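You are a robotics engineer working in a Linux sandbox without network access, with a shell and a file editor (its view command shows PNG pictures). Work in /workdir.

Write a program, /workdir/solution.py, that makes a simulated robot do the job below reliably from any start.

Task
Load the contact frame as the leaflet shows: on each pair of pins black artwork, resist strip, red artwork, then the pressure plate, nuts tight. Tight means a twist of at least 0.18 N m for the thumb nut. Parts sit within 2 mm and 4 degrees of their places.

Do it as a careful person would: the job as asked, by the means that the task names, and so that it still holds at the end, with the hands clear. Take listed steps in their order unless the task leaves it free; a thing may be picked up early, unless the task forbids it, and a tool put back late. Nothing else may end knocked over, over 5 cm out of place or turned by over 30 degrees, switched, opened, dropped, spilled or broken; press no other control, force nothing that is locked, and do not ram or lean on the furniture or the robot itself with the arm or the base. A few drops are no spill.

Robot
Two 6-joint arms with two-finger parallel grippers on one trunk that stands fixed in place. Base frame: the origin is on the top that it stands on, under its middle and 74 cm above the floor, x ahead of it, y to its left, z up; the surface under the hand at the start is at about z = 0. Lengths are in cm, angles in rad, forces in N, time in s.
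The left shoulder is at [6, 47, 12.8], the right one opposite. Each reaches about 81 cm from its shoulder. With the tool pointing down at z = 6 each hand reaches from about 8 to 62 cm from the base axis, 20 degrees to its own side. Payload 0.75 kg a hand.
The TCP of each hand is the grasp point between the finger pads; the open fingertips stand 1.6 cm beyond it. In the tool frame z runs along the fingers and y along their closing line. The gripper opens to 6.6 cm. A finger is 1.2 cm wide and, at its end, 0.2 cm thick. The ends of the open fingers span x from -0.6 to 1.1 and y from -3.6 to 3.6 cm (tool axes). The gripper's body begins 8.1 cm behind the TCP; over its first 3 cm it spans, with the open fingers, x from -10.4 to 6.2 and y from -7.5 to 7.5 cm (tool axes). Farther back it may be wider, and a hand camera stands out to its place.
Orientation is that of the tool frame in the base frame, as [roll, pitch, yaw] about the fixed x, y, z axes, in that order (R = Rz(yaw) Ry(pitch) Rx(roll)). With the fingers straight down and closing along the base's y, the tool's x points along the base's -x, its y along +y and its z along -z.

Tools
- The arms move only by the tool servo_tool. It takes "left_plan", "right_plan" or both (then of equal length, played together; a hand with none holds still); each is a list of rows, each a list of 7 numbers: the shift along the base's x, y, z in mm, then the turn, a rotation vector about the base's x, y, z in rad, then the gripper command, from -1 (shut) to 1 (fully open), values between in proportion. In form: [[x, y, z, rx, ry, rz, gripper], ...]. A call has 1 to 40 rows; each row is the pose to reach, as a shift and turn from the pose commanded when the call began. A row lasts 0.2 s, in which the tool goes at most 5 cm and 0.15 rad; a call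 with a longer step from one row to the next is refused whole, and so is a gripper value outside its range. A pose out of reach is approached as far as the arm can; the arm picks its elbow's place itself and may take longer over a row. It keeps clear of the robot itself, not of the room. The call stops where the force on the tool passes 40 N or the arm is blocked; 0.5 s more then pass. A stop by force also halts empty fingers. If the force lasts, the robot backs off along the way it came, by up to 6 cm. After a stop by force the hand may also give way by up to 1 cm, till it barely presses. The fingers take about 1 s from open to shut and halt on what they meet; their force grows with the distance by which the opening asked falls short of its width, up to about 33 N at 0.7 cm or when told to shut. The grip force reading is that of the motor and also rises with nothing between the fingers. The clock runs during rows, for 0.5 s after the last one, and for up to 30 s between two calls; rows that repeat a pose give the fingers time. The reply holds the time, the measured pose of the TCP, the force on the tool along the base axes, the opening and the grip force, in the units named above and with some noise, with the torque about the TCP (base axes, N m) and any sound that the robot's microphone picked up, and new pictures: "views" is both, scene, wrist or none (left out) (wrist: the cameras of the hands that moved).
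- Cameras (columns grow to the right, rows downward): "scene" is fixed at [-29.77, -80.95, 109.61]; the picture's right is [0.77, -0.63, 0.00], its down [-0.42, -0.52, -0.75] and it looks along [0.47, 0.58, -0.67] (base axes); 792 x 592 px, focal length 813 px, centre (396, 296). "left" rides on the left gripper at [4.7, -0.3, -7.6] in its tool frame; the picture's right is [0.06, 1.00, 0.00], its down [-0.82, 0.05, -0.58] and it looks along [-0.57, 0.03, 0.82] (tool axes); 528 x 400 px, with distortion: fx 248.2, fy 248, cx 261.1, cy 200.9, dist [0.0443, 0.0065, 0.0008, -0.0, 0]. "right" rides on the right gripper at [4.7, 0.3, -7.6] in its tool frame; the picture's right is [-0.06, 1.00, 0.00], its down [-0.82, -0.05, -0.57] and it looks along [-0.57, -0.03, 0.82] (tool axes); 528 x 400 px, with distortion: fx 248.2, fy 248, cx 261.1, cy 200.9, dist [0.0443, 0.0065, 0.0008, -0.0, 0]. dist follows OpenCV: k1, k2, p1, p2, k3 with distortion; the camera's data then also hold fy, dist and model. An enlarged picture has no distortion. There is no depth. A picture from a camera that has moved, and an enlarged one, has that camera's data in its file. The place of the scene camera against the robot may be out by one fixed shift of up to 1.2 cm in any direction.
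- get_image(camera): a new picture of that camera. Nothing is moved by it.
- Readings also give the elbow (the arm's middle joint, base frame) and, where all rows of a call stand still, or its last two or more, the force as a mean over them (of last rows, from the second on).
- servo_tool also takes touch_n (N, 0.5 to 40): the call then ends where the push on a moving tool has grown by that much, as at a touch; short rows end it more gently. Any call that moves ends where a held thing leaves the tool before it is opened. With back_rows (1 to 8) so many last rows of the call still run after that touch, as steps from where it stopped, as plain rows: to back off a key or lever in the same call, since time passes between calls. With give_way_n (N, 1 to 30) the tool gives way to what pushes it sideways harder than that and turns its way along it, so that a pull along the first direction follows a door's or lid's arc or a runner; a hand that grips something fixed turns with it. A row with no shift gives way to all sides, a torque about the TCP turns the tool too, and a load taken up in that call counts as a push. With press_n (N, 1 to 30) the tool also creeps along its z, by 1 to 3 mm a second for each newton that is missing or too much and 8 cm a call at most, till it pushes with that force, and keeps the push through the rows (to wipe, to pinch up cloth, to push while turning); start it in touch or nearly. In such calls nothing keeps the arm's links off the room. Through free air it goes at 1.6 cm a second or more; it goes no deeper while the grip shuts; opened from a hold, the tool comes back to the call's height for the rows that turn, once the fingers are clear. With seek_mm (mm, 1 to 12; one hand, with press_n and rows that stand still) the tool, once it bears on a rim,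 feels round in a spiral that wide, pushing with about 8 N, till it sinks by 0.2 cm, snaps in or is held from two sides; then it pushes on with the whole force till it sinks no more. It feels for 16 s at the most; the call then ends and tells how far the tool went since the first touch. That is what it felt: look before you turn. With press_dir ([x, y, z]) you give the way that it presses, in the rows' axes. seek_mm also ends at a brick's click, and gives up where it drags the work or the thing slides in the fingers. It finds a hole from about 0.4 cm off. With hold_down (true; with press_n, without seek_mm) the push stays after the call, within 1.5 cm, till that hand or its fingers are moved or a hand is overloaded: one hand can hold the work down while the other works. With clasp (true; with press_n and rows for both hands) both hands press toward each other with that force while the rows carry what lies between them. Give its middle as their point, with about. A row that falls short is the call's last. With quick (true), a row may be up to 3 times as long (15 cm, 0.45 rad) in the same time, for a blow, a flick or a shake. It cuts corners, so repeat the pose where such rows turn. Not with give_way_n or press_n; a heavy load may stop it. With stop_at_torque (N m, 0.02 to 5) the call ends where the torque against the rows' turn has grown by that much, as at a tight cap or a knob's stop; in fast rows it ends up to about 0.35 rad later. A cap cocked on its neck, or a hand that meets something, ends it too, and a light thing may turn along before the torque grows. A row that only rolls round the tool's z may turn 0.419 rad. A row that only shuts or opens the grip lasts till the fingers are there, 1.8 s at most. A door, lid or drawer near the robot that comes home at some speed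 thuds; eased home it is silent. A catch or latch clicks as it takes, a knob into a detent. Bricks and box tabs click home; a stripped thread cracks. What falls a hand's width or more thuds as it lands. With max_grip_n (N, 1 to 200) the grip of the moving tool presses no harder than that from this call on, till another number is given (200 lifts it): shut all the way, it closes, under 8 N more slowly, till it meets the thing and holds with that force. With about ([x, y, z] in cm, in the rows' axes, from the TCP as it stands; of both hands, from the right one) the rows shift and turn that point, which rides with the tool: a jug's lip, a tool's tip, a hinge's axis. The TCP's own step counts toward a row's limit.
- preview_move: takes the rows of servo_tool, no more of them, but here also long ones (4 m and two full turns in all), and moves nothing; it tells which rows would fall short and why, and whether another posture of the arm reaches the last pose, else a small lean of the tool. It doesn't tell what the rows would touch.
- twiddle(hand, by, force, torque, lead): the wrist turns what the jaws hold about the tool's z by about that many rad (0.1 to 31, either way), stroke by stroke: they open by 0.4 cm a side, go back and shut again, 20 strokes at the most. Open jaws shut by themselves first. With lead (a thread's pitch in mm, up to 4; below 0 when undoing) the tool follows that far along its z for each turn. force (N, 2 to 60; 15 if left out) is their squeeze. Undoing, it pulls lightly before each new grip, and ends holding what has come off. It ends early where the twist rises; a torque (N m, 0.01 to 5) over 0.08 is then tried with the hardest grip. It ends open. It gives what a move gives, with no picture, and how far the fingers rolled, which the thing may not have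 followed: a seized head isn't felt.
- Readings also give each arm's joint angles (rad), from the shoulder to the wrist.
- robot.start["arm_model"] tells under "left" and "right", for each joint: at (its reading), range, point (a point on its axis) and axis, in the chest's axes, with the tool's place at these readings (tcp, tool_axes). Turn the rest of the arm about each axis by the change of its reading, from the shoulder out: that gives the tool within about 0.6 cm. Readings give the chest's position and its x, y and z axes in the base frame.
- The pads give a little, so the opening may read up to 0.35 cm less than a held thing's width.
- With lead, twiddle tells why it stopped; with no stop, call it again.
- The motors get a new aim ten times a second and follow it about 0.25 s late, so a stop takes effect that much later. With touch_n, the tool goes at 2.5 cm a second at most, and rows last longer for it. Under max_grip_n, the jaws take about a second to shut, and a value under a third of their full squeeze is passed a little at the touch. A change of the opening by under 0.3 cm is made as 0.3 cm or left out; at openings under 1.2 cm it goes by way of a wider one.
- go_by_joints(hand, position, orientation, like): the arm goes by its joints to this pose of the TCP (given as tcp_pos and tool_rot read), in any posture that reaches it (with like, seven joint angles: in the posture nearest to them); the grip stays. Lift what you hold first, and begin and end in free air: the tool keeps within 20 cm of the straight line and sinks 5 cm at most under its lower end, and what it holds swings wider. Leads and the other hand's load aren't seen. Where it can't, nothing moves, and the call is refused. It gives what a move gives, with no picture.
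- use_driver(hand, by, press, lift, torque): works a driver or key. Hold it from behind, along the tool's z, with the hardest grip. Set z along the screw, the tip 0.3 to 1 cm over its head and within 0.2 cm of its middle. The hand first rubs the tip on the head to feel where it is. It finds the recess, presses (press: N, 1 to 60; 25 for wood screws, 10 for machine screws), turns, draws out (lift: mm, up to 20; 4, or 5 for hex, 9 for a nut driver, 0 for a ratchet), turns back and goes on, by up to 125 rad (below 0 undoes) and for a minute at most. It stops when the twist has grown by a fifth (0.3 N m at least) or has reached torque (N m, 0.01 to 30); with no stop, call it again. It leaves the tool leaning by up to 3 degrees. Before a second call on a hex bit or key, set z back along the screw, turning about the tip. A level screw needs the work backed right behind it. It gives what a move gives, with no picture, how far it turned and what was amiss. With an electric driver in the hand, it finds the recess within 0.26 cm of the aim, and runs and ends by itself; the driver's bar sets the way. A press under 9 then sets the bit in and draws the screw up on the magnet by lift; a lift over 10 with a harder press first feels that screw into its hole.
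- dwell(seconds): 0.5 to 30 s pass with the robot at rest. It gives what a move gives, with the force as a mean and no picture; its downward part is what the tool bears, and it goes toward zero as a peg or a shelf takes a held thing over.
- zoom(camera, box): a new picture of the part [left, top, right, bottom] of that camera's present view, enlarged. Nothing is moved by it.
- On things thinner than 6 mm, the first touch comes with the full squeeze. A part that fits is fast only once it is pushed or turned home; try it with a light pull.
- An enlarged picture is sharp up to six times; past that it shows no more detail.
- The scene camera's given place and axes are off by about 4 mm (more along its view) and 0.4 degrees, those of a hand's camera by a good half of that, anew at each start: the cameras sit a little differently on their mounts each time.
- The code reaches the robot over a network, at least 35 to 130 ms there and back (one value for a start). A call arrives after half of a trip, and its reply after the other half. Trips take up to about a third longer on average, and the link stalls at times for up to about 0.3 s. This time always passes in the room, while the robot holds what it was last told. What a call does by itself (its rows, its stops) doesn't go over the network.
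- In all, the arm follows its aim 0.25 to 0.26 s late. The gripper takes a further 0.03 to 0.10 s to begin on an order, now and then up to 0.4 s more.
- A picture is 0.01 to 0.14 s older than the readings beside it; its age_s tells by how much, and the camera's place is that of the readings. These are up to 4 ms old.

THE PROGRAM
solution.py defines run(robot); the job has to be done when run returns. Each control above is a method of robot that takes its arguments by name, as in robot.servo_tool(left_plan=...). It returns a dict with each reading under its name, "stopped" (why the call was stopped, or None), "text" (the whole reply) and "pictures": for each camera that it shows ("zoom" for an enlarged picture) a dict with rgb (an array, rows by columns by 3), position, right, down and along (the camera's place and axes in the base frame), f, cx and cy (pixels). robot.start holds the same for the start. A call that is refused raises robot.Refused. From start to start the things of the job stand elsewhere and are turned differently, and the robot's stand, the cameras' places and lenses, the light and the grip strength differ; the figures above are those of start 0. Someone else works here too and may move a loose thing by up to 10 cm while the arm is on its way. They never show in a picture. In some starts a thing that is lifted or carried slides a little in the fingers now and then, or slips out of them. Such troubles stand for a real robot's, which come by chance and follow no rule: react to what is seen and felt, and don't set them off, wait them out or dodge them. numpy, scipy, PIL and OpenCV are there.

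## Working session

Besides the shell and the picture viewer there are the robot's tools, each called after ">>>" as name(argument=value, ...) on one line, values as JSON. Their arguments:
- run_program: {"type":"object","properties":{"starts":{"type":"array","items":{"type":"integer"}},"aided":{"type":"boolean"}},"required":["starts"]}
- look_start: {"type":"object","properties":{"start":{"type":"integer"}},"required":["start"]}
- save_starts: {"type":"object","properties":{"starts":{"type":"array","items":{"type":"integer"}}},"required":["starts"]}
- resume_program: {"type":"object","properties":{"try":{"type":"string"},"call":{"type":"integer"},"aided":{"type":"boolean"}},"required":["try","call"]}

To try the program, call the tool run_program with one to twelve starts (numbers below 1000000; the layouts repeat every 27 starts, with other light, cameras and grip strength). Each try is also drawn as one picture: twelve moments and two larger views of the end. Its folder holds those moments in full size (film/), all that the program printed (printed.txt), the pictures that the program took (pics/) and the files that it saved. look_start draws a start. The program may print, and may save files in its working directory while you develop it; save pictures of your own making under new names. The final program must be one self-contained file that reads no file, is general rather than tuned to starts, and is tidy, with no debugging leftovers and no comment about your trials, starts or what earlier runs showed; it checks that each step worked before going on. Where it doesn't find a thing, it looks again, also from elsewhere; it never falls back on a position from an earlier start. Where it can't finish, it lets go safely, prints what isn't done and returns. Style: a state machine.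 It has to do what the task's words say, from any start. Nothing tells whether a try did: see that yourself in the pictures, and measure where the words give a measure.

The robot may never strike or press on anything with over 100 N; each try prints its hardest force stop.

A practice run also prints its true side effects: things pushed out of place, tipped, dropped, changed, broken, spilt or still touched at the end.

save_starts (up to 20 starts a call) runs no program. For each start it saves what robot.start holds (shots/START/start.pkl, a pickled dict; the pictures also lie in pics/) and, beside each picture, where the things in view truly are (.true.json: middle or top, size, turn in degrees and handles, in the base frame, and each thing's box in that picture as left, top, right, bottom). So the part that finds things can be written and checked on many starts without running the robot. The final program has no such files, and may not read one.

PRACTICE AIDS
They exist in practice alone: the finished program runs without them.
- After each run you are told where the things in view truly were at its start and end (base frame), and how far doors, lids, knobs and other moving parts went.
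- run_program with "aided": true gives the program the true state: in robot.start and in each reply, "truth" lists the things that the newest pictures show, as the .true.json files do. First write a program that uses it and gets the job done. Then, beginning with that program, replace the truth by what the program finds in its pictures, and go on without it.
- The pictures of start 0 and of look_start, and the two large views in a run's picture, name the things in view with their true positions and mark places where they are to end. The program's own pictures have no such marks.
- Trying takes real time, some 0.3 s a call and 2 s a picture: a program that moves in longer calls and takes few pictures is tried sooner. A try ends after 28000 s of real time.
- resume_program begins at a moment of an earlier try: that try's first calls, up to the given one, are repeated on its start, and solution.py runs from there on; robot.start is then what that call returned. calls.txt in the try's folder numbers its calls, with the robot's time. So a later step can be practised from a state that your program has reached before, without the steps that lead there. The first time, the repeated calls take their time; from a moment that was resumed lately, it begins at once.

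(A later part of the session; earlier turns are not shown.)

```bash
cd /workdir && wc -l src/*.py && cat mk.sh && ls runs | tail -12
```

```text
   81 src/10_geom.py
  286 src/20_edges.py
  125 src/30_shapes.py
  104 src/33_kinds.py
  132 src/35_search.py
  420 src/40_arm.py
   90 src/50_bench.py
  381 src/60_hand.py
  267 src/70_job.py
 1886 total
#!/bin/bash
# usage: mk.sh [dev tail files]
cd /workdir
python3 - "$@" <<'P'
import glob,sys
parts=[open(f).read().strip('\n') for f in sorted(glob.glob('src/*.py'))+sys.argv[1:]]
open('solution.py','w').write('\n\n\n'.join(parts)+'\n')
P
python3 -c "import ast;ast.parse(open('solution.py').read())" && wc -l solution.py
053_start46
053_start51
054_start25
055_start25
056_start25
056_start29
056_start33
056_start37
056_start41
056_start44
056_start45
056_start52
```

```bash
cd /workdir && cat src/70_job.py
```

```text
# ---------------------------------------------------------------------------
# The job, as a state machine
# ---------------------------------------------------------------------------


class State(Enum):
    START = auto()
    FIND_FRAME = auto()
    CALIBRATE = auto()
    SURVEY = auto()
    NEXT_STEP = auto()
    FIND_PART = auto()
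    PICK = auto()
    DRAW_HOLDER = auto()
    PASS_ON = auto()
    PLACE = auto()
    CHECK = auto()
    SCREW = auto()
    INSPECT = auto()
    RECOVER = auto()
    GIVE_UP = auto()
    LEAVE = auto()
    DONE = auto()


class Job:
    TROUBLES_PER_STEP = 10
    AWKWARD = 3.5   # the cost above which a grasp is left to the other hand

    def __init__(self, robot):
        self.robot, self.bench = robot, Bench()
        self.main, self.helper = (Hand(robot, side, self.bench) for side in ("left", "right"))
        self.hand = self.main           # the hand that is at work; the other one is parked
        self.seat = None                # the seat that is being filled
        self.part = None                # the loose part that is meant for it
        self.last_seen = None           # where a part that has gone missing was
        self.frame_known = False
        self.draws_left = 2             # how often the pin holder may still be drawn out by 2 cm
        first, second = self.bench.seats[-2:]
        # A nut tightened alone would tip the plate, so the first is only run down before the second is tight.
        self.screwing = [(first, 0.07), (second, None), (first, None), (second, None)]
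        self.trouble, self.troubles = None, 0
        self.faults = []

    def run(self):
        state = State.START
        while state is not State.DONE:
            try:
                state = getattr(self, state.name.lower())()
            except (Trouble, self.robot.Refused) as trouble:
                print(f"{state.name}: {trouble}")
                self.trouble, self.troubles = trouble, self.troubles + 1
                state = {State.GIVE_UP: State.LEAVE, State.LEAVE: State.DONE}.get(state, State.RECOVER)
                if state is State.RECOVER and self.troubles > self.TROUBLES_PER_STEP:
                    state = State.GIVE_UP
        self.report()

    # ----- helpers

    def use(self, hand):
        if hand is not self.hand:
            self.hand.park()
            self.hand = hand
        return hand

    def from_shoulder(self, thing):
        return norm((thing.at - self.main.chain.shoulder)[:2])

    def scene_view(self):
        view = View(self.robot.get_image(camera="scene")["pictures"]["scene"])
        return view, view.read_pose

    def take_stock(self, view, camera, doubt=0.0):
        """Notes whatever a view shows of the things that are lacking."""
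        bench = self.bench
        overhead = Overhead(view, camera, bench.frame.at, 40, askew=self.troubles > 0)
        for thing in [thing for kind in bench.lacking() for thing in overhead.things(kind)]:
            thing.spread += doubt
            bench.note(thing)

    def search(self, kinds, near, looks):
        """Looks over the bench, from near a place outward, till none of these kinds is lacking."""
        for k, sight in enumerate(self.use(self.main).lookouts(near, self.bench.frame.at, looks)):
            self.take_stock(*sight)
            if k % 6 == 5:
                self.take_stock(*self.scene_view(), doubt=1.0)
            if not set(kinds) & set(self.bench.lacking()):
                break

    # ----- states

    def start(self):
        self.helper.park()
        self.main.park()
        return State.FIND_FRAME

    def find_frame(self):
        frame, middle = self.bench.frame, np.array([32.0, 0.0, 0.0])
        near = frame.at if self.main.calibrated else middle + (0, 15, 0)
        views = self.use(self.main).lookouts(near, middle, 3)
        for view, camera in views if self.main.calibrated else chain([self.scene_view()], views):
            fits = Overhead(view, camera, middle, 42).find(frame, shown=0.3 if self.hand.load else 0.5)
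            if fits:
                frame.T = at_rest(FRAME, camera, fits[0])
                self.frame_known = True
                return State.NEXT_STEP if self.main.calibrated else State.CALIBRATE
        raise Trouble("the contact frame is nowhere to be seen")

    def calibrate(self):
        self.main.calibrate(self.bench.frame, 10, leans=(-25, -8, 10, 28))
        return State.SURVEY

    def survey(self):
        """Looks for everything once, beginning with the far side, where the leaflet stands in the hand's way."""
        middle = self.bench.frame.at
        for view in self.main.views_of(middle + (20, 0, 0), 32, (15, 30), headings=[np.pi]):
            self.take_stock(view, self.main.camera)
        self.search(self.bench.lacking(), middle, 1)
        return State.NEXT_STEP

    def next_step(self):
        self.main.variety = self.helper.variety = 0.4 * max(self.troubles - 1, 0)
        if self.hand.load:
            return State.PLACE if self.hand is self.main else State.PASS_ON
        self.seat = next((seat for seat in self.bench.seats if not seat.filled), None)
        if self.seat:
            return State.FIND_PART
        return State.SCREW if self.screwing else State.INSPECT

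    def find_part(self):
        kind = self.seat.kind
        if self.last_seen is not None or not self.bench.loose(kind):
            self.search([kind], self.bench.frame.at if self.last_seen is None else self.last_seen, 3)
            self.last_seen = None
            if self.seat.tried and kind in self.bench.lacking():
                return State.CHECK
        if not self.bench.loose(kind):
            raise Trouble(f"no {kind.name} is to be seen")
        self.part = min(self.bench.loose(PIN), key=self.from_shoulder) if kind is PIN else self.bench.loose(kind)[0]
        return State.PICK

    def pick(self):
        """The main hand takes the part; where that is awkward or impossible, the helper does."""
        part, hand = self.part, self.use(self.main)
        grasp = hand.first_allowed(hand.grasps(part))
        cramped = part.kind is PIN and self.from_shoulder(part) < 16 and (grasp is None or self.troubles)
        if cramped and self.draws_left and len(self.bench.loose(PIN)) > 1:
            return State.DRAW_HOLDER
        if grasp is None or grasp.cost > self.AWKWARD:
            other = next(iter(self.helper.grasps(part)), None)
            if other and (grasp is None or other.cost + 1 < grasp.cost):
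                hand = self.use(self.helper)
                if not hand.calibrated:
                    hand.calibrate(part, 7, leans=(-8, 10, 28))
                grasp = hand.first_allowed(hand.grasps(part))
        if grasp is None:
            raise Trouble(f"the {part.kind.name} at {part.at.round(1)} cannot be reached")
        self.use(hand).pick(part, grasp.meaning)
        self.part = None
        return State.NEXT_STEP

    def draw_holder(self):
        """Draws the holder away from the arm's own base by another pin, to make room round the one that is wanted."""
        hand, bench = self.main, self.bench
        way = 2 * unit((self.part.at - hand.chain.shoulder) * (1, 1, 0))
        self.draws_left -= 1
        for pin in sorted(bench.loose(PIN), key=lambda pin: norm(pin.at - self.part.at))[1:]:
            grasp = hand.first_allowed(hand.grasps(pin))
            if grasp:
                hand.drag(pin, grasp.meaning, way)
                break
        self.last_seen, self.part, self.troubles = self.part.at * (1, 1, 0), None, 0
        bench.things = [thing for thing in bench.things if thing.kind not in (PIN, HOLDER)]
        return State.NEXT_STEP

    def pass_on(self):
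        """The helper lays its load where the main hand can take it with ease."""
        kind = self.helper.load.kind
        for T in self.bench.free_places(kind, self.helper.tool[:3, 3]):
            choice = self.helper.best_turn(T, 0.5)
            if choice and choice.cost < self.AWKWARD and any(
                    grasp.cost < self.AWKWARD - 1 for grasp in self.main.grasps(Thing(kind, T))):
                self.helper.set_down(T @ choice.meaning)
                self.troubles += 1
                return State.NEXT_STEP
        raise Trouble(f"there is no place to pass the {kind.name} on")

    def place(self):
        self.main.insert(self.seat)
        return State.CHECK

    def check(self):
        """Looks whether the part has come to sit in its place; in doubt, also from other sides."""
        seat, hand = self.seat, self.main
        place = self.bench.seated(seat).at
        rest = seat.let_go if seat.kind is NUT else 0.0
        seat.tried = True
        if not any(hand.sees_seated(seat, rest, view) for view in chain([hand.see()], hand.views_of_seat(seat))):
            self.last_seen = place if self.last_seen is None else self.last_seen
            raise Trouble(f"the {seat.kind.name} is not in its place")
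        seat.filled, self.last_seen, self.troubles = True, None, 0
        return State.NEXT_STEP

    def screw(self):
        self.main.sight_frame()
        self.main.screw(*self.screwing[0])
        self.screwing.pop(0)
        self.troubles = 0
        return State.NEXT_STEP

    def inspect(self):
        """A last look at the plate and at both nuts on it."""
        hand = self.main
        hand.sight_frame()
        for seat in self.bench.seats[-3:]:
            if not any(hand.sees_seated(seat, 0.0, view) for view in hand.views_of_seat(seat)):
                self.faults.append(f"the {seat.kind.name} is not seen seated at the end")
        return State.LEAVE

    def recover(self):
        """Gets the hand clear, and drops every belief that the trouble has put in doubt."""
        hand, trouble, at_seat = self.hand, self.trouble, False
        hand.call("dwell", seconds=1.0)
        if hand.load and not hand.holds(hand.load.kind):
            self.last_seen, hand.load = (hand.tool @ hand.load.T)[:3, 3] * (1, 1, 0), None
            at_seat = hand is self.main and norm((self.bench.seated(self.seat).at - self.last_seen)[:2]) < 2
        if not hand.load and hand.grip == -1:
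            hand.set_fingers(min(hand.opening + 1.5, FULL_OPENING))
        if apply(hand.tool, FINGERTIP)[2] < TRAVEL_HEIGHT - 3:
            hand.go(hand.lifted(hand.tool, 3), touching=True)
        if self.part:
            self.last_seen = self.part.at * (1, 1, 0)
            self.bench.forget(self.part)
            self.part = None
        if isinstance(trouble, NotSeen) and trouble.thing is self.bench.frame:
            self.frame_known = False
        if not self.frame_known:
            return State.FIND_FRAME
        if not self.main.calibrated:
            return State.CALIBRATE
        return State.CHECK if at_seat else State.NEXT_STEP

    def give_up(self):
        hand = self.hand
        if hand.load:
            for T in self.bench.free_places(hand.load.kind, hand.tool[:3, 3]):
                choice = hand.best_turn(T, 0.5)
                if choice:
                    hand.set_down(T @ choice.meaning)
                    break
        return State.LEAVE

    def leave(self):
        self.hand.park()
        return State.DONE

    def report(self):
        seats = self.bench.seats
        left = [f"a {seat.kind.name} is not in its place" for seat in seats if not seat.filled]
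        left += [f"a thumb nut was felt to hold only {seat.twist:.2f} N m"
                 for seat in seats[-2:] if seat.filled and seat.twist < TIGHT_TWIST]
        left = list(dict.fromkeys(left + self.faults))
        print("Not done: " + "; ".join(left) + "." if left else "The contact frame is loaded and its nuts are tight.")


def run(robot):
    Job(robot).run()
```

```bash
cd /workdir && cat src/60_hand.py
```

```text
# ---------------------------------------------------------------------------
# What a hand can do at the bench
# ---------------------------------------------------------------------------

NUT_IN_HAND = np.array([0.05, 0.0, 1.62])   # the point of the fingers that a nut is turned about
STROKE = 2.65                               # the wrist rolls from this angle to its opposite
SEATING_TWIST, TIGHT_TWIST = 0.12, 0.18     # N m
TWIST_DOUBT = 0.05                          # what the wrist's friction may add to a reading


@dataclass
class Choice:
    """A pose that the hand could take, with its cost and what it stands for."""
    cost: float
    T: np.ndarray
    meaning: object = None


class Hand(Arm):
    def __init__(self, robot, side, bench):
        super().__init__(robot, side)
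        self.bench = bench
        self.load = None    # the thing that it holds, with its pose in tool axes
        self.variety = 0.0  # how far it strays from the cheapest pose, so as not to repeat what has failed
        self.random = np.random.default_rng(0)

    @property
    def calibrated(self):
        return len(self.calibration.sightings) >= 5

    def park(self):
        self.travel(fingertips_at(np.r_[self.chain.shoulder[:2] + (26, 0), 22], 0.0))

    # ----- choosing poses

    def rated(self, choices, opening, but=None):
        """The choices that the arm can reach and leave again, the cheapest first."""
        rated = []
        for choice in choices:
            postures = [self.posture(T) for T in (choice.T, shift(z=3) @ choice.T)]
            if all(q is not None for q in postures) and self.posture(self.raised(choice.T)) is not None:
                cost = choice.cost + self.variety * self.random.random() + max(map(self.chain.strain, postures))
                cost += self.bench.crowding(choice.T, opening, but) if cost < np.inf else 0.0
                cost += 3 * sum(norm(pose_gap(choice.T, T) / (3, 3, 3, 0.3, 0.3, 0.6)) < 1 for T in self.shunned)
                rated += [Choice(cost, choice.T, choice.meaning)] if cost < np.inf else []
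        return sorted(rated, key=lambda choice: choice.cost)

    def first_allowed(self, choices):
        return next((choice for choice in choices[:50] if self.may_travel(choice.T)), None)

    def grasps(self, part):
        """Ways to take a part; each stands for the tool's pose in the part's axes."""
        kind, choices = part.kind, []
        for (rank, (back, lean)), tilt, angle in product(enumerate(kind.holds), kind.tilts, kind.turns):
            over = turn(Z_AXIS, angle) @ shift(-back)
            drop = kind.width / 2 * np.sin(abs(tilt) * DEG)
            room = (part.T @ over)[2, 3]
            if not tilt or room > 1:
                hold = (over @ shift(z=max(kind.tips - drop, -room)) @ turn(X_AXIS, tilt * DEG)
                        @ fingertips_at(np.zeros(3), 0.0, lean * DEG))
                choices.append(Choice(0.6 * rank + abs(tilt) / 8, part.T @ hold, hold))
        return self.rated(choices, kind.opening, part)

    def viewpoints(self, point, distances, leans, headings=ANY_WAY[::2]):
        """Poses from which the camera has a point in view, at these distances and leans (degrees)."""
        return self.rated([Choice(abs(lean - 15) / 15, self.view_pose(point, distance, heading, lean * DEG))
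                           for distance, lean, heading in product(distances, leans, headings)], FULL_OPENING)

    # ----- seeing

    def see(self):
        return self.mask_load(self.look())

    def mask_load(self, view):
        view.blockers = [solid.placed(inv(self.calibration.mount)) for solid in self.load.solids] if self.load else []
        return view

    def fit(self, view, thing, T, freedom, reach):
        """Fits a thing expected at T in the camera, with an enlarged picture if it is small."""
        views = [view]
        if thing.kind.round:
            views.append(self.zoom(view, apply(T, thing.shape.edges(inv(T)[:3, 3]).at)))
        starts = [shift(1.5 * reach * x, 1.5 * reach * y) for x, y in product((-1, 0, 1), repeat=2) if x or y]
        return best_fit(views, thing.shape, T, freedom, reach, starts if freedom[0] >= reach else [])

    def sight(self, thing, freedom, reach, view=None, support=0.55):
        """Checks that a thing is about where it is believed to be, and returns the fit."""
        kind, view = thing.kind, view or self.see()
        fit = self.fit(view, thing, inv(self.camera) @ thing.T, freedom, reach)
        plain = fit.support > 0.8 or kind.round or kind is FRAME
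        if not (fit.confirms(0.02 if kind is FRAME else 0.15, support)
                and (plain or colour_of(view, thing.shape, fit.T) is kind.colour)):
            raise NotSeen(thing)
        return fit

    def track(self, part, closeness=1.0):
        """Corrects the pose of a loose part; closeness scales how far off it may be."""
        fit = self.sight(part, closeness * np.array(part.kind.play), 0.15 + 0.55 * closeness, support=0.6)
        part.T = at_rest(part.kind, self.camera, fit)

    def views_of(self, point, distance, leans, count=1, headings=ANY_WAY[::2]):
        """Goes to so many views of a point, each from another side, and yields them."""
        choices = self.viewpoints(point, (distance,), leans, headings)
        for _ in range(count):
            choice = self.first_allowed(choices)
            if choice is None:
                return
            choices = [other for other in choices if abs(wrap(yaw_of(other.T) - yaw_of(choice.T))) > 1.3]
            self.grip = self.grip if self.load else 1.0
            self.travel(choice.T)
            yield self.see()

    def lookouts(self, near, area, looks):
        """Goes to high views, first so many of a place and then of the area round it, and yields them."""
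        grid = [area + (x, y, 0) for x, y in product((-17, 0, 17), (-24, 0, 24))]
        grid = sorted((point for point in grid if norm(point - near) > 5), key=lambda point: norm(point - near))
        for point, count in [(near, looks)] + [(point, 1) for point in grid] + [(point, 3) for point in grid]:
            for view in self.views_of(point, 32, (15, 30, -5, -25), count):
                yield view, self.camera

    def track_frame(self, view, play, reach):
        """Corrects the pose of the frame, which lies flat but may have slid by about play."""
        frame = self.bench.frame
        frame.T = flat_pose(*frame.at[:2], 0.0, yaw_of(frame.T))
        frame.T = self.camera @ self.sight(frame, (play, play, 0.04, 0.0015, 0.0015, play / 12), reach, view).T

    def sight_frame(self):
        """Corrects the frame's pose from a view above it."""
        self.track_frame(next(self.views_of(self.bench.frame.at + 3 * Z_AXIS, 22, (15, 0)), None), 0.7, 0.7)

    def views_of_seat(self, seat):
        """Views of a seat from several sides; a small part's height shows only at a slant."""
        distance, leans = (17, (-5, -15)) if seat.kind.round else (22 if seat.kind is PLATE else 17, (15, 0))
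        return self.views_of(self.bench.seated(seat).at + Z_AXIS, distance, leans, 3)

    def sees_seated(self, seat, rest, view):
        """Whether a view shows the seat's part in its place, or no more than rest above it."""
        part, kind = self.bench.seated(seat), seat.kind
        freedom = (0.05, 0.05, 0.3, 0.02, 0.02, 0.001) if kind.round else (0.3, 0.3, 0.3, 0.02, 0.03, 0.05)
        try:
            found = self.camera @ self.sight(Thing(kind, shift(z=rest) @ part.T, part.shape), freedom, 0.4, view).T
        except NotSeen:
            return False
        gaps = apply(found, kind.marks) - apply(part.T, kind.marks)
        return np.abs(gaps[:, :2]).max() < 0.25 and gaps[:, 2].max() < rest + 0.35 and tilt_of(found) < 6 * DEG

    def calibrate(self, thing, count, leans):
        """Learns the arm's true kinematics from views of a thing, each chosen to teach the most."""
        model, aim = self.calibration, thing.at + 2 * Z_AXIS
        choices = self.viewpoints(aim, (16, 22, 30), leans)
        for _ in range(count + 4):
            if len(model.sightings) >= count:
                break
            for choice in choices:
                expected = inv(choice.T @ model.mount) @ thing.T
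                choice.meaning = (-model.gain(self.posture(choice.T), expected) if model.sightings
                                  else choice.cost - norm(expected[:3, 3]))
            choice = self.first_allowed(sorted(choices, key=lambda choice: choice.meaning))
            if choice is None:
                break
            self.travel(choice.T)
            self.learn_from(thing)
            choices = [other for other in choices if other is not choice and self.posture(other.T) is not None]
        if not self.calibrated:
            raise NotSeen(thing)

    def learn_from(self, thing):
        view, T = self.see(), inv(self.camera) @ thing.T
        doubt = self.calibration.doubt(self.q, T)[:3].max()
        if doubt > 0.15:
            fits = Overhead(view, self.camera, thing.at, thing.kind.size + 2 + 3 * doubt).find(thing, shown=0.3)
            T = min((fit.T for fit in fits), key=lambda found: norm((found - T)[:3, 3]), default=T)
        fit = self.fit(view, thing, T, (2, 2, 2, 0.15, 0.15, 1), 0.5)
        if fit.confirms(0.3):
            self.calibration.learn(self.q, fit, thing.T)

    # ----- taking and putting

    def holds(self, kind):
        return -0.45 < self.opening - kind.width < 0.45

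    def take_hold(self, part, hold):
        """Shuts the fingers on a part, with the tool at pose hold in the part's axes. Returns its pose in tool axes."""
        kind = part.kind
        over = kind.height - kind.tips + 0.8
        self.grip = 2 * kind.opening / FULL_OPENING - 1
        self.travel(self.raised(shift(z=over) @ part.T @ hold))
        self.track(part)
        self.go(shift(z=over) @ part.T @ hold)
        self.track(part, 0.25)
        grasp = part.T @ hold
        grazes = apply(grasp, hand_outline(kind.opening)[0])[:, 2].min() < 0.2
        self.settle(shift(z=over - 0.4) @ grasp, sideways=0.15, vertical=0.3)
        self.settle(grasp, sideways=0.15, vertical=0.2, touching=grazes)
        in_hand = inv(self.tool) @ part.T
        in_hand[1, 3] = 0.0
        self.set_fingers(0, kind.force)
        if not self.holds(kind):
            raise Trouble(f"the fingers closed to {self.opening} cm on the {kind.name}")
        self.bench.forget(part)
        return in_hand

    def pick(self, part, hold):
        """Takes a part and lifts it clear."""
        self.load = Thing(part.kind, self.take_hold(part, hold), HeldPin() if part.kind is PIN else None)
        if part.at[2] == Berth.top:
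            self.bench.note(Thing(BERTH, shift(z=-Berth.top) @ part.T))
        for height in (0.6, 1.6, 3.0):
            self.go(shift(z=height) @ part.T @ hold, touching=height < 2)
        self.measure(0.4)

    def drag(self, part, hold, way):
        """Takes hold of a part, slides it this way with whatever it stands in, and lets go."""
        self.take_hold(part, hold)
        self.go(pose(way) @ self.tool, touching=True)
        self.set_fingers(part.kind.opening)
        self.go(self.lifted(self.tool, 3))

    def measure(self, reach=0.3):
        """Finds how the load sits between the fingers, and returns the picture."""
        load, view = self.load, self.look()
        if not self.holds(load.kind):
            raise Trouble(f"the {load.kind.name} has left the fingers")
        T = inv(self.calibration.mount) @ load.T
        views = [copy.copy(view)]
        freedom = (0.2, 0.1, 0.1, 0.03, 0.06, 0.03)
        if load.kind.round:
            views.append(self.zoom(view, apply(T, load.shape.edges(inv(T)[:3, 3]).at)))
            freedom = (0.1, 0.1, 0.04, 0.04, 0.04, 0.001)
            for each in views:
                each.free = np.ones_like(each.free)
        pads = inv(load.T) @ shift(z=1.2)
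        slips = [pads @ shift(x, 0, z) @ turn(Y_AXIS, angle * DEG) @ inv(pads)
                 for x, z, angle in product((-0.5, 0, 0.5), (0, 0.5), (-12, -5, 0, 5, 12))]
        fit = best_fit(views, load.shape, T, freedom, reach, slips, sure=0.58 if load.kind is PIN else 0.8)
        if fit.support < 0.45:
            raise Trouble(f"the {load.kind.name} is not seen between the fingers")
        load.T = self.calibration.mount @ fit.T
        return self.mask_load(view)

    def best_turn(self, T, height):
        """The cheapest of the equivalent turns with which the load can be brought to a height over T."""
        kind = self.load.kind
        turns = [turn(Z_AXIS, angle) for angle in kind.turns]
        choices = [Choice(0.0, T @ shift(z=height) @ each @ inv(self.load.T), each) for each in turns]
        return self.first_allowed(self.rated(choices, kind.width + 1.2))

    def release(self):
        self.set_fingers(self.load.kind.width + 1.2)
        self.load = None
        self.go(self.lifted(self.tool, 3))

    def set_down(self, T):
        """Lays the load on the bench at pose T."""
        def goal(height):
            return shift(z=height) @ T @ inv(self.load.T)
        kind, low = self.load.kind, max(0.08, 0.08 - apply(inv(self.load.T), FINGERTIP)[2])
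        self.travel(goal(low + 2))
        self.measure()
        self.settle(goal(low + 0.8), sideways=0.2, vertical=0.2)
        self.dip(1.0, FINGERTIP)
        self.release()
        self.bench.note(Thing(kind, T))

    def insert(self, seat):
        """Brings the load onto its hole, pins or studs, and lets go only once it has gone in."""
        frame, load, kind = self.bench.frame, self.load, seat.kind
        choice = self.best_turn(frame.T @ shift(*seat.at), seat.let_go)
        if choice is None:
            raise Trouble(f"the {kind.name} cannot be brought to its place as it is held")

        def goal(height):
            return frame.T @ shift(*seat.at) @ shift(z=height) @ choice.meaning @ inv(load.T)

        def height_over_entry():
            marks = apply(load.T, kind.marks)
            return (apply(self.tool, marks) - apply(goal(seat.entry), marks))[:, 2]

        self.travel(goal(seat.entry + 6))
        self.track_frame(self.measure(), 0.3, 0.5)
        bearing = self.random.uniform(0, 2 * np.pi)
        for attempt in range(6):
            self.go(goal(seat.entry + 0.7), touching=attempt > 0)
            self.track_frame(self.measure(), 0.05, 0.25)
            marks = apply(load.T, kind.marks)
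            middle = marks.mean(0)
            slope = self.dip_slope(middle)
            aside = rot(Z_AXIS * (bearing + 2.4 * attempt)) @ X_AXIS * 0.04 * max(attempt - 1, 0)
            lead = pose(0.22 * slope / slope[2] * (1, 1, 0) + aside)
            self.settle(lead @ goal(seat.entry + 0.2), marks, 0.07, 0.1)
            self.dip(height_over_entry().mean() + (0.8 if kind.round else 0.55), middle)
            if height_over_entry().max() > -0.35:
                self.dip(height_over_entry().mean() + 0.8, middle, wiggle=0.05)
            if not kind.round:
                self.measure()
            if height_over_entry().max() < -0.25:
                break
        else:
            raise Trouble(f"the {kind.name} does not go into its place")
        height = seat.entry + height_over_entry().mean()
        while height > seat.let_go + 0.01:
            height = max(height - 0.6, seat.let_go)
            self.go(goal(height), touching=True)
        self.release()

    # ----- screwing

    def over_nut(self, nut, height=0.0, roll=None):
        """The upright tool pose that grips a nut, at the wrist's present roll or at this one."""
        def upright(heading):
            R = hand_axes(heading)
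            return pose(nut.at + (0, 0, NUT.tips + height) - R @ NUT_IN_HAND, R)
        if roll is None:
            return upright(yaw_of(self.tool) + np.pi)
        q = self.posture(upright(0.0))
        if q is None:
            raise Trouble(f"the thumb nut at {nut.at.round(1)} cannot be reached from above")
        return upright((roll - q[5]) * self.chain.forward(q)[1][5, 2])

    def knurl(self, view, nut):
        """How the ribs of the gripped nut are turned against the hand, up to a whole number of ribs."""
        angles = np.arange(8 * Nut.ribs) * np.pi / 4 / Nut.ribs
        rim = np.c_[1.26 * np.cos(angles), 1.26 * np.sin(angles), np.full(len(angles), Nut.top)]
        close = self.zoom(view, apply(nut.T, rim))
        close.free[:] = 1
        nut.T = fit_shape([close], nut.shape, nut.T, (0.1, 0.1, 0.1, 0.005, 0.005, 0.001), 0.25).T
        green = close.sample(close.pixels(apply(nut.T, rim))[None])[0, :, 1]
        return np.angle(green @ np.exp(1j * Nut.ribs * angles)) / Nut.ribs

    def tighten(self, nut):
        """Turns the gripped nut on in short steps for as long as it resists.

        Returns the greatest twist felt once the fingers have slid round on it, else None.
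        """
        view, held, rib = self.see(), Thing(NUT, inv(self.camera) @ nut.T), 2 * np.pi / Nut.ribs
        phase, slid, twists_felt, width = self.knurl(view, held), 0.0, [], self.opening
        while len(twists_felt) < 3 or (max(twists_felt[-3:]) > SEATING_TWIST and self.q[5] > -1):
            self.roll(self.q[5] - 0.4 * rib, press=True)
            twists_felt.append(self.twist)
            before, phase = phase, self.knurl(view, held)
            slid += wrap(phase - before - 0.2 * rib, rib) + 0.2 * rib
            nut.T = self.camera @ held.T
            if slid > 1.1 * rib or self.opening < width - 0.1:
                return max(twists_felt)
        return None

    def screw(self, seat, gap_left=None):
        """Turns a nut down, stroke by stroke, till about this gap is left under it, or till it is tight."""
        nut = self.bench.seated(seat)
        nut.T = shift(z=seat.let_go / 2) @ nut.T
        self.grip = 2 * NUT.opening / FULL_OPENING - 1
        self.travel(self.over_nut(nut, 3.0, STROKE))
        nut.T = self.camera @ self.sight(nut, (0.5, 0.5, 0.4, 0.005, 0.005, 0.001), 0.6).T
        self.go(self.over_nut(nut))
        twists_felt = []
        for _ in range(24):
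            self.roll(STROKE)
            nut.T = self.camera @ self.sight(nut, (0.3, 0.3, 0.15, 0.005, 0.005, 0.001), 0.5).T
            gap = nut.at[2] - seat.at[2]
            to_go = np.inf if gap_left is None else 2 * np.pi * (gap - gap_left) / Nut.pitch
            if to_go < 2:
                break
            self.settle(self.over_nut(nut), (NUT_IN_HAND,), 0.07, 0.15)
            self.set_fingers(0, 200)
            if not self.holds(NUT):
                raise Trouble("the fingers missed the nut")
            twist = self.tighten(nut) if gap_left is None and gap < 0.2 else None
            if twist is None:
                self.roll(max(self.q[5] - to_go, -STROKE), press=True, stop_at_torque=SEATING_TWIST)
                if not self.holds(NUT):
                    raise Trouble("the fingers slid off the nut")
                nut.T[:2, 3] = apply(self.tool, NUT_IN_HAND)[:2]
            else:
                twists_felt.append(twist - TWIST_DOUBT)
                seat.twist = max(twists_felt)
            self.set_fingers(NUT.opening)
            if twists_felt and (seat.twist > TIGHT_TWIST or len(twists_felt) == 3):
                break
        else:
            raise Trouble("the nut does not come tight")
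        self.go(shift(z=3) @ self.tool)
```

```bash
cd /workdir && cat src/40_arm.py
```

```text
# ---------------------------------------------------------------------------
# An arm: its kinematics, their calibration from pictures, and its moves
# ---------------------------------------------------------------------------

DOWN = np.diag([-1.0, 1.0, -1.0])
FINGERTIP = np.array([0.28, 0.0, 1.62])     # middle of the fingers' ends, in tool axes
TRAVEL_HEIGHT = 9.0


class Trouble(Exception):
    """A step did not work out; the text says what was seen or felt."""


class NotSeen(Trouble):
    def __init__(self, thing):
        super().__init__(f"the {thing.kind.name} is not seen at {thing.at.round(1)}")
        self.thing = thing


class Stopped(Trouble):
    """The robot ended a move early."""


def hand_axes(heading, lean=0.0):
    """Fingers down, the hand camera looking toward heading; lean swings its gaze downward."""
    return rot(Z_AXIS * heading) @ rot(Y_AXIS * lean) @ DOWN


def fingertips_at(point, heading, lean=0.0):
    R = hand_axes(heading, lean)
    return pose(point - R @ FINGERTIP, R)


def twists(axes, points, at):
    """Columns: the shift of point at and the turn, for a unit turn about each axis."""
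    return np.vstack([np.cross(axes, at - points).T, np.transpose(axes)])


class Chain:
    """The six joints as the robot describes them."""

    def __init__(self, start, side):
        model, chest = start["arm_model"][side], np.array(start["chest position"])
        self.used = [k for k, axis in enumerate(model["axis"]) if norm(axis) > 0.5]
        self.at, self.range = (np.array(model[key])[self.used] for key in ("at", "range"))
        self.points = np.array(model["point"])[self.used] + chest
        self.axes = unit(np.array(model["axis"])[self.used])
        axes = Rotation.from_matrix(np.transpose(model["tool_axes"])).as_matrix()
        self.tool = pose(model["tcp"] + chest, axes)
        self.shoulder = self.points[1]
        self.low = self.range[:, 0] + (0.03, 0.03, 0.35, 1.4, 2.0, 0.03)
        self.high = self.range[:, 1] - (0.03, 0.03, 0.03, 1.4, 0.03, 0.03)

    def forward(self, q):
        """The tool's pose, and the axes of the joints with a point on each."""
        T, axes, points = np.eye(4), [], []
        for axis, point, angle in zip(self.axes, self.points, q - self.at):
            axes.append(T[:3, :3] @ axis)
            points.append(T[:3, :3] @ point + T[:3, 3])
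            R = rot(axis * angle)
            T = T @ pose(point - R @ point, R)
        return T @ self.tool, np.array(axes), np.array(points)

    def solve(self, T, q):
        """The joint angles near q that give pose T, or None."""
        for _ in range(40):
            now, axes, points = self.forward(q)
            gap = pose_gap(now, T)
            if np.abs(gap).max() < 1e-5:
                return np.r_[q[:5], wrap(q[5])]
            step = np.linalg.lstsq(twists(axes, points, now[:3, 3]), gap, rcond=1e-6)[0]
            q = q + step * min(1.0, 0.4 / np.abs(step[:5]).max())
        return None

    def posture(self, T):
        """The elbow-up joint angles for pose T, or None where they come near a limit."""
        here, there = (P[:2, 3] - self.shoulder[:2] for P in (self.tool, T))
        swing = wrap(np.arctan2(there[1], there[0]) - np.arctan2(here[1], here[0]))
        q = np.array([self.at[0] + swing * self.axes[0, 2], 0.2, 1.5, 0.0, 1.4, 0.0])
        gap = pose_gap(self.forward(q)[0], T)
        q[5] = gap[5]
        q = self.solve(T, q)
        return q if q is not None and np.all((q > self.low) & (q < self.high)) else None

    def strain(self, q):
        """A cost that grows with the wrist's roll and toward the joints' limits and the trunk."""
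        elbow, wrist = self.forward(q)[2][[2, 4], :2]
        forearm = np.linalg.norm(np.linspace(elbow, wrist, 12), axis=1).min()
        trunk = min(forearm - 18, wrist[0] - 14 + max(0, abs(wrist[1]) - 20) / 4)
        room = np.r_[np.minimum(q - self.low, self.high - q) - (0.07, 0.07, 0.15, 0.2, 0.05, 0.12), trunk]
        tight = np.maximum(1 - room / (0.2, 0.2, 0.4, 0.2, 0.2, 0.15, 2.5), 0)
        return 0.2 * abs(q[5]) + 2.5 * tight @ tight if room.min() > 0 else np.inf


class Calibration:
    """What lies between the readings and the truth: joint offsets, the arm's base, the camera's mount."""
    NOISE = np.r_[[0.025] * 3, [0.08 * DEG] * 3]

    def __init__(self, chain, mount):
        self.chain, self.given_mount = chain, mount
        self.prior = np.r_[[2.5 * DEG] * 6, 2.0, 2.0, 1.0, 0.5 * DEG, 0.5 * DEG, 2 * DEG, [0.2] * 3, [0.3 * DEG] * 3]
        self.covariance = np.diag(self.prior ** 2)
        self.sightings = []
        self.take(np.zeros(18))

    def take(self, values):
        self.values, self.offsets = values, values[:6]
        foot = pose(self.chain.points[0])
        self.base = moved(foot, values[6:12]) @ inv(foot)
        self.mount = moved(self.given_mount, values[12:])

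    def tool(self, q):
        return self.base @ self.chain.forward(q + self.offsets)[0]

    def slopes(self, q, in_camera):
        """The pose of a thing that the camera sees so, and how each value changes it (its own axes)."""
        tool, axes, points = self.chain.forward(q + self.offsets)
        tool, axes, points = self.base @ tool, axes @ self.base[:3, :3].T, apply(self.base, points)
        camera = tool @ self.mount
        T, R, none = camera @ in_camera, tool[:3, :3], np.zeros((3, 3))
        J = np.hstack([twists(axes, points, T[:3, 3]),
                       np.vstack([np.eye(3), none]), twists(np.eye(3), points[0], T[:3, 3]),
                       np.vstack([R, none]), twists(R.T, camera[:3, 3], T[:3, 3])])
        return T, np.kron(np.eye(2), T[:3, :3].T) @ J

    def doubt(self, q, in_camera):
        """How far off a thing's place in the camera may be, along and about its own axes."""
        J = self.slopes(q, in_camera)[1]
        return np.sqrt(np.diag(J @ self.covariance @ J.T))

    def gain(self, q, in_camera):
        """How much a sighting of a thing at that pose in the camera would teach."""
        J = self.slopes(q, in_camera)[1] / (self.NOISE * norm(in_camera[:3, 3]) / 15)[:, None]
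        return np.linalg.slogdet(np.eye(6) + J @ self.covariance @ J.T)[1]

    def learn(self, q, fit, truth):
        """Adds a sighting of a thing whose true pose is known."""
        self.sightings.append((q, fit.T, truth, np.linalg.inv(fit.covariance + np.diag(self.NOISE ** 2))))
        for _ in range(2):
            information, pull = np.diag(self.prior ** -2.0), -self.values / self.prior ** 2
            for q, in_camera, truth, weight in self.sightings:
                T, J = self.slopes(q, in_camera)
                off = inv(T) @ truth
                miss = np.r_[off[:3, 3], rot_vector(off[:3, :3])]
                expected = np.linalg.inv(weight) + J @ self.covariance @ J.T
                weight = weight / (1 + miss @ np.linalg.solve(expected, miss) / 20)
                information += J.T @ weight @ J
                pull += J.T @ weight @ miss
            self.take(self.values + np.linalg.solve(information, pull))
        self.covariance = np.linalg.inv(information)


class Slack:
    """Learns how far each joint trails its command, so that the command can lead it by as much.

    The trail is made of friction, the sag under the arm's weight, a part that varies from move to
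    move, and the error in the commanded pose as it is reckoned here.
    """
    SCATTER = np.array([2.0, 2.5, 4.0, 2.0, 3.0, 2.5]) * 1e-3

    def __init__(self, chain):
        self.chain = chain
        friction, sag = np.array([[2.6, 17, 6.5, 3, 4, 2.8], [0, 19, 11, 70, 35, 0]]) * 1e-3
        self.values = np.r_[np.zeros(6), friction, sag, 0, 0, 0.45, 0, -0.006, 0]
        spread = np.r_[self.SCATTER, friction / 4, sag / 3, [0.2] * 3, [0.004] * 3]
        self.covariance = np.diag(spread ** 2)

    def slopes(self, q, sides):
        T, axes, points = self.chain.forward(q)
        lever = np.cross(axes, apply(T, (0, 0, -12)) - points)[:, 2] / 40
        load = np.r_[1, 0.18 + 0.82 * abs(lever[1]), 1, 1, 1, 1]
        own = np.eye(6)
        own[3:, 3:] = T[:3, :3]
        reckoning = np.linalg.lstsq(twists(axes, points, T[:3, 3]), own, rcond=1e-4)[0]
        return np.hstack([np.eye(6), np.diag(sides * load), np.diag(lever), -reckoning])

    def command(self, q, sides=0.0):
        """The command that holds the joints at q; sides, from -1 to 1, is which way it pulls them."""
        return q + self.slopes(q, sides) @ self.values

    def sides(self, q, command):
        middle = self.command(q)
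        return (command - middle) / (self.command(q, 1.0) - middle)

    def restart(self):
        """After a stop the robot takes the measured pose as its command."""
        self.values[18:] = self.covariance[18:] = self.covariance[:, 18:] = 0
        self.covariance[18:, 18:] = np.diag(np.r_[[0.1] * 3, [0.002] * 3] ** 2)

    def learn(self, q, command, travel, last_leg):
        """After a free move: a joint that moved to the end trails by its full friction."""
        kept = np.r_[[np.exp(-0.03 - norm(travel) / 0.25)] * 6, np.ones(18)]
        self.values *= kept
        self.covariance *= np.outer(kept, kept)
        self.covariance[:6, :6] += np.diag((1 - kept[:6] ** 2) * self.SCATTER ** 2)
        sides = self.sides(q, command)
        moving = (np.abs(last_leg) > 1.5e-3) & (travel * last_leg > 0)
        use = moving | (np.abs(sides) > 1)
        H = self.slopes(q, np.sign(np.where(moving, last_leg, sides)))[use]
        noise = np.diag((0.5 * self.SCATTER + 0.02 * np.minimum(np.abs(last_leg), 0.1))[use] ** 2)
        gain = self.covariance @ H.T @ np.linalg.inv(H @ self.covariance @ H.T + noise)
        self.values += gain @ ((command - q)[use] - H @ self.values)
        self.values[6:12] = np.maximum(self.values[6:12], 1e-3)
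        self.covariance -= gain @ H @ self.covariance


class Arm:
    FINGER = np.array([(0.66, 0.0, 2.0), (0.66, 0.25, 2.0), (-0.2, 0.0, 1.75), (-0.2, 0.25, 1.75),
                       (2.35, 0.0, -4.3), (2.75, 0.5, -4.7), (2.55, 2.6, -4.2), (2.2, 2.7, -5.5),
                       (-1.0, 0.0, -3.0), (-1.0, 0.0, -6.0), (1.0, 4.0, -7.0), (2.3, 3.3, -4.6)])

    def __init__(self, robot, side):
        self.robot, self.side = robot, side
        self.chain = Chain(robot.start, side)
        self.slack, self.grip = Slack(self.chain), 1.0
        self.shunned = []   # poses that something kept the hand from
        self.read(robot.start)
        self.command = self.chain.solve(pose(self.chain.forward(self.q)[0][:3, 3], DOWN), self.q)
        camera = View(robot.start["pictures"][side]).read_pose
        self.calibration = Calibration(self.chain, inv(self.chain.forward(self.q)[0]) @ camera)

    def read(self, reply):
        """Takes the joint angles that best agree with both the read angles and the read pose."""
        side = self.side
        R = Rotation.from_euler("xyz", reply[side + "_tool_rot"]).as_matrix()
        q = np.array(reply[side + "_joint angles"])[self.chain.used]
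        T, axes, points = self.chain.forward(q)
        trust = np.array([0.04] * 3 + [0.7] * 3)
        J = twists(axes, points, T[:3, 3]) * trust[:, None]
        gap = pose_gap(T, pose(reply[side + "_tcp_pos"], R)) * trust
        self.q = q + np.linalg.solve(J.T @ J + np.eye(6), J.T @ gap)
        self.opening = reply[side + "_opening"]
        self.twist = -R[:, 2] @ reply[side + "_wrist_torque"]
        return reply

    @property
    def tool(self):
        return self.calibration.tool(self.q)

    @property
    def camera(self):
        return self.tool @ self.calibration.mount

    def posture(self, T):
        """The joint readings at which the tool truly is at T, or None."""
        q = self.chain.posture(inv(self.calibration.base) @ T)
        return None if q is None else q - self.calibration.offsets

    def call(self, tool, **arguments):
        reply = self.read(getattr(self.robot, tool)(**arguments))
        if reply["stopped"] or "out of reach" in reply["text"]:
            self.command = self.q
            self.slack.restart()
            raise Stopped(f"the {self.side} hand stopped: {reply['stopped'] or 'out of reach'}")
        return reply

    def plan(self, commands):
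        """Joint commands as rows for the robot."""
        begin, rows, turned = self.chain.forward(self.command)[0], [], np.zeros(3)
        for command in commands:
            way, short = np.split(pose_gap(begin, self.chain.forward(command)[0]), 2)
            turned = min(short, short - 2 * np.pi * unit(short), key=lambda each: norm(each - turned))
            rows.append(np.r_[10 * way, turned, self.grip].tolist())
        return {self.side + "_plan": rows}

    def play(self, commands, **options):
        """Sends joint commands, as rows of a permitted length."""
        rows = [self.command]
        for command in commands:
            gap = pose_gap(*(self.chain.forward(c)[0] for c in (rows[-1], command)))
            count = int(max(norm(gap[:3]) / 4.4, norm(gap[3:]) / 0.138)) + 1
            rows += list(np.linspace(rows[-1], command, count + 1)[1:])
        for leg in np.array_split(rows[1:], (len(rows) + 38) // 40):
            reply = self.call("servo_tool", **self.plan(leg), **options)
            self.command = leg[-1]
        return reply

    def route(self, start, goal, stride=1):
        """Joint angles, row by row, that take the TCP straight to a goal and ease off at the end."""
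        model = self.calibration
        begin, T = model.tool(start), model.tool(goal)
        span = max(norm(T[:3, 3] - begin[:3, 3]) / 3.5, norm(pose_gap(begin, T)[3:]) / 0.12,
                   np.abs(goal - start).max() / 0.12, 1e-6)
        count = int(np.ceil(span / stride))
        shares = np.arange(1, count + 1) / count
        if count > 1:
            shares = np.insert(shares, -1, 1 - 0.25 / count)
        route = []
        for share in shares:
            q = start + share * (goal - start)
            way = pose(begin[:3, 3] + share * (T[:3, 3] - begin[:3, 3]), model.tool(q)[:3, :3])
            straight = self.chain.solve(inv(model.base) @ way, q + model.offsets)
            route.append(q if straight is None else straight - model.offsets)
        return route

    def go(self, T, touching=False):
        """Moves the tool straight to its true pose T; touching, where it may meet something."""
        goal = self.posture(T)
        if goal is None:
            raise Trouble(f"the {self.side} hand cannot reach {T[:3, 3].round(1)}")
        route = np.array([self.q, self.q] + self.route(self.q, goal))
        travels = route[2:] - route[:-2]
        resting = np.clip(self.slack.sides(self.q, self.command), -0.5, 0.5)
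        sides = np.where(np.abs(travels) > 6e-4, np.sign(travels), resting)
        self.play([self.slack.command(q, side) for q, side in zip(route[2:], sides)])
        if not touching:
            self.slack.learn(self.q, self.command, self.q - route[0], travels[-1])

    def lifted(self, T, rise):
        """Pose T lifted, and drawn in or pushed out as far as the arm's reach requires."""
        inward = unit((self.chain.shoulder - T[:3, 3]) * (1, 1, 0))
        choices = [pose(rise * (Z_AXIS + pull * inward)) @ T for pull in (0, 0.4, 0.8, -0.4, 1.4)]
        return next((P for P in choices if self.posture(P) is not None), choices[0])

    def raised(self, T):
        """Pose T lifted to travelling height."""
        rise = TRAVEL_HEIGHT - apply(T, FINGERTIP)[2]
        return self.lifted(T, rise) if rise > 1.5 else T

    def travel(self, T):
        """Goes to T over the things on the bench."""
        now = self.tool
        for waypoint in (self.raised(now), self.raised(T)):
            if waypoint is not now and waypoint is not T:
                self.go(waypoint)
        self.go(T)

    def may_travel(self, T):
        """Whether the robot would let the arm go to T, with some room to its trunk and its own base."""
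        stops = [self.q] + [self.posture(P) for P in (self.raised(self.tool), self.raised(T), T)]
        if any(q is None for q in stops):
            return False
        for P, toward in product((T, self.raised(T)), (np.zeros(3), self.chain.shoulder)):
            nearer = self.posture(pose(unit((toward - T[:3, 3]) * (1, 1, 0))) @ P)
            stops += [] if nearer is None else [nearer]
        route = [q for a, b in zip(stops, stops[1:]) for q in self.route(a, b, stride=4)]
        plan = self.plan([self.slack.command(q) for q in route[:40]])
        return "every row is in reach" in self.robot.preview_move(**plan)["text"]

    def miss(self, T, points=(FINGERTIP,)):
        """The largest sideways and vertical distances of these tool points from where T has them."""
        gaps = apply(T, points) - apply(self.tool, points)
        return np.linalg.norm(gaps[:, :2], axis=1).max(), np.abs(gaps[:, 2]).max()

    def settle(self, T, points=(FINGERTIP,), sideways=0.08, vertical=0.15, touching=False):
        """Goes to T and corrects till the tool is there within the tolerances, or gives up near it."""
        slack = copy.deepcopy(self.slack)
        for tries in range(8):
            miss = np.array(self.miss(T, points))
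            if np.all(miss <= (sideways, vertical)):
                return
            if tries > 2 and miss.max() > 0.45:
                self.slack = slack
                self.shunned.append(T)
                raise Trouble(f"the {self.side} hand is held off {T[:3, 3].round(1)}")
            self.go(T, touching=touching)

    def dip_slope(self, point):
        """How a tool point moves for each radian of the shoulder alone."""
        _, axes, points = self.chain.forward(self.q + self.calibration.offsets)
        base = self.calibration.base
        return np.cross(base[:3, :3] @ axes[1], apply(self.tool, point) - apply(base, points[1]))

    def dip(self, depth, point, wiggle=0.0):
        """Lowers the tool by the shoulder alone, so that friction holds the other joints in line.

        With wiggle (cm) the waist and wrist then circle, which lets a chamfer draw the part in.
        """
        travel = np.eye(6)[1] * depth / -self.dip_slope(point)[2]
        low = self.slack.command(self.q + travel, np.sign(travel))
        commands = [low - travel * share for share in (1.0, 0.6, 0.3, 0.0)]
        if wiggle:
            swing = self.slack.values[6:12] + wiggle / np.array([40, 40, 35, 20, 22, 6])
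            commands += [low + swing * (np.cos(a), 0, 0, 0, np.sin(a), np.cos(1.5 * a))
                         for a in np.arange(8) * np.pi / 2] + [low]
        self.play(commands)

    def roll(self, angle, press=False, **options):
        """Turns the last joint alone to this reading; with press, the shoulder bears down by some newtons."""
        route = np.linspace(self.q, np.r_[self.q[:5], angle], min(int(abs(angle - self.q[5]) / 0.06) + 2, 41))
        try:
            self.play([self.slack.command(q, 1.6 * press * np.eye(6)[1]) for q in route[1:]], **options)
        except Stopped as stop:
            if "torque" not in str(stop):
                raise

    def set_fingers(self, opening, force=None):
        """Opens or shuts the fingers where the hand stands, and returns the opening that they got to."""
        self.grip = float(np.clip(2 * opening / FULL_OPENING - 1, -1, 1))
        options = {} if force is None else {"max_grip_n": force}
        self.play([self.slack.command(self.q)] * (3 if opening == 0 else 1), **options)
        return self.opening

    def look(self):
        self.call("dwell", seconds=0.5)
        return self.mask_fingers(View(self.robot.get_image(camera=self.side)["pictures"][self.side]))

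    def zoom(self, view, points, margin=0.5):
        """An enlarged view round these points (camera axes), from the same place as view."""
        pixels = view.pixels(points)
        room = margin * view.f[0] / points[:, 2].min()
        half = max((np.ptp(pixels, axis=0) / 2 + room) / view.size) * view.size
        half = np.clip(half, view.size / 10, view.size / 2 - 1)
        middle = np.clip((pixels.min(0) + pixels.max(0)) / 2, half, view.size - half)
        box = np.rint(np.r_[middle - half, middle + half]).astype(int).tolist()
        return self.mask_fingers(View(self.robot.zoom(camera=self.side, box=box)["pictures"]["zoom"]))

    def mask_fingers(self, view):
        for side in (-1, 1):
            corners = (self.FINGER + (0, self.opening / 2, 0)) * (1, side, 1)
            seen = apply(inv(self.calibration.mount), corners)
            pixels = seen[:, :2] / np.maximum(seen[:, 2:], 0.5) * view.f + view.centre
            cv2.fillConvexPoly(view.free, cv2.convexHull(np.rint(pixels).astype(np.int32)), 0)
        view.free = cv2.erode(view.free, np.ones((7, 7), np.uint8), iterations=round(view.f[0] / 250))
        return view

    def view_pose(self, point, distance, heading, lean, row=-0.3):
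        """The tool pose from which the camera has point this far off, above the fingers in its picture."""
        R = hand_axes(heading, lean)
        return pose(point - R @ apply(self.calibration.mount, distance * unit((0, row, 1))), R)
```

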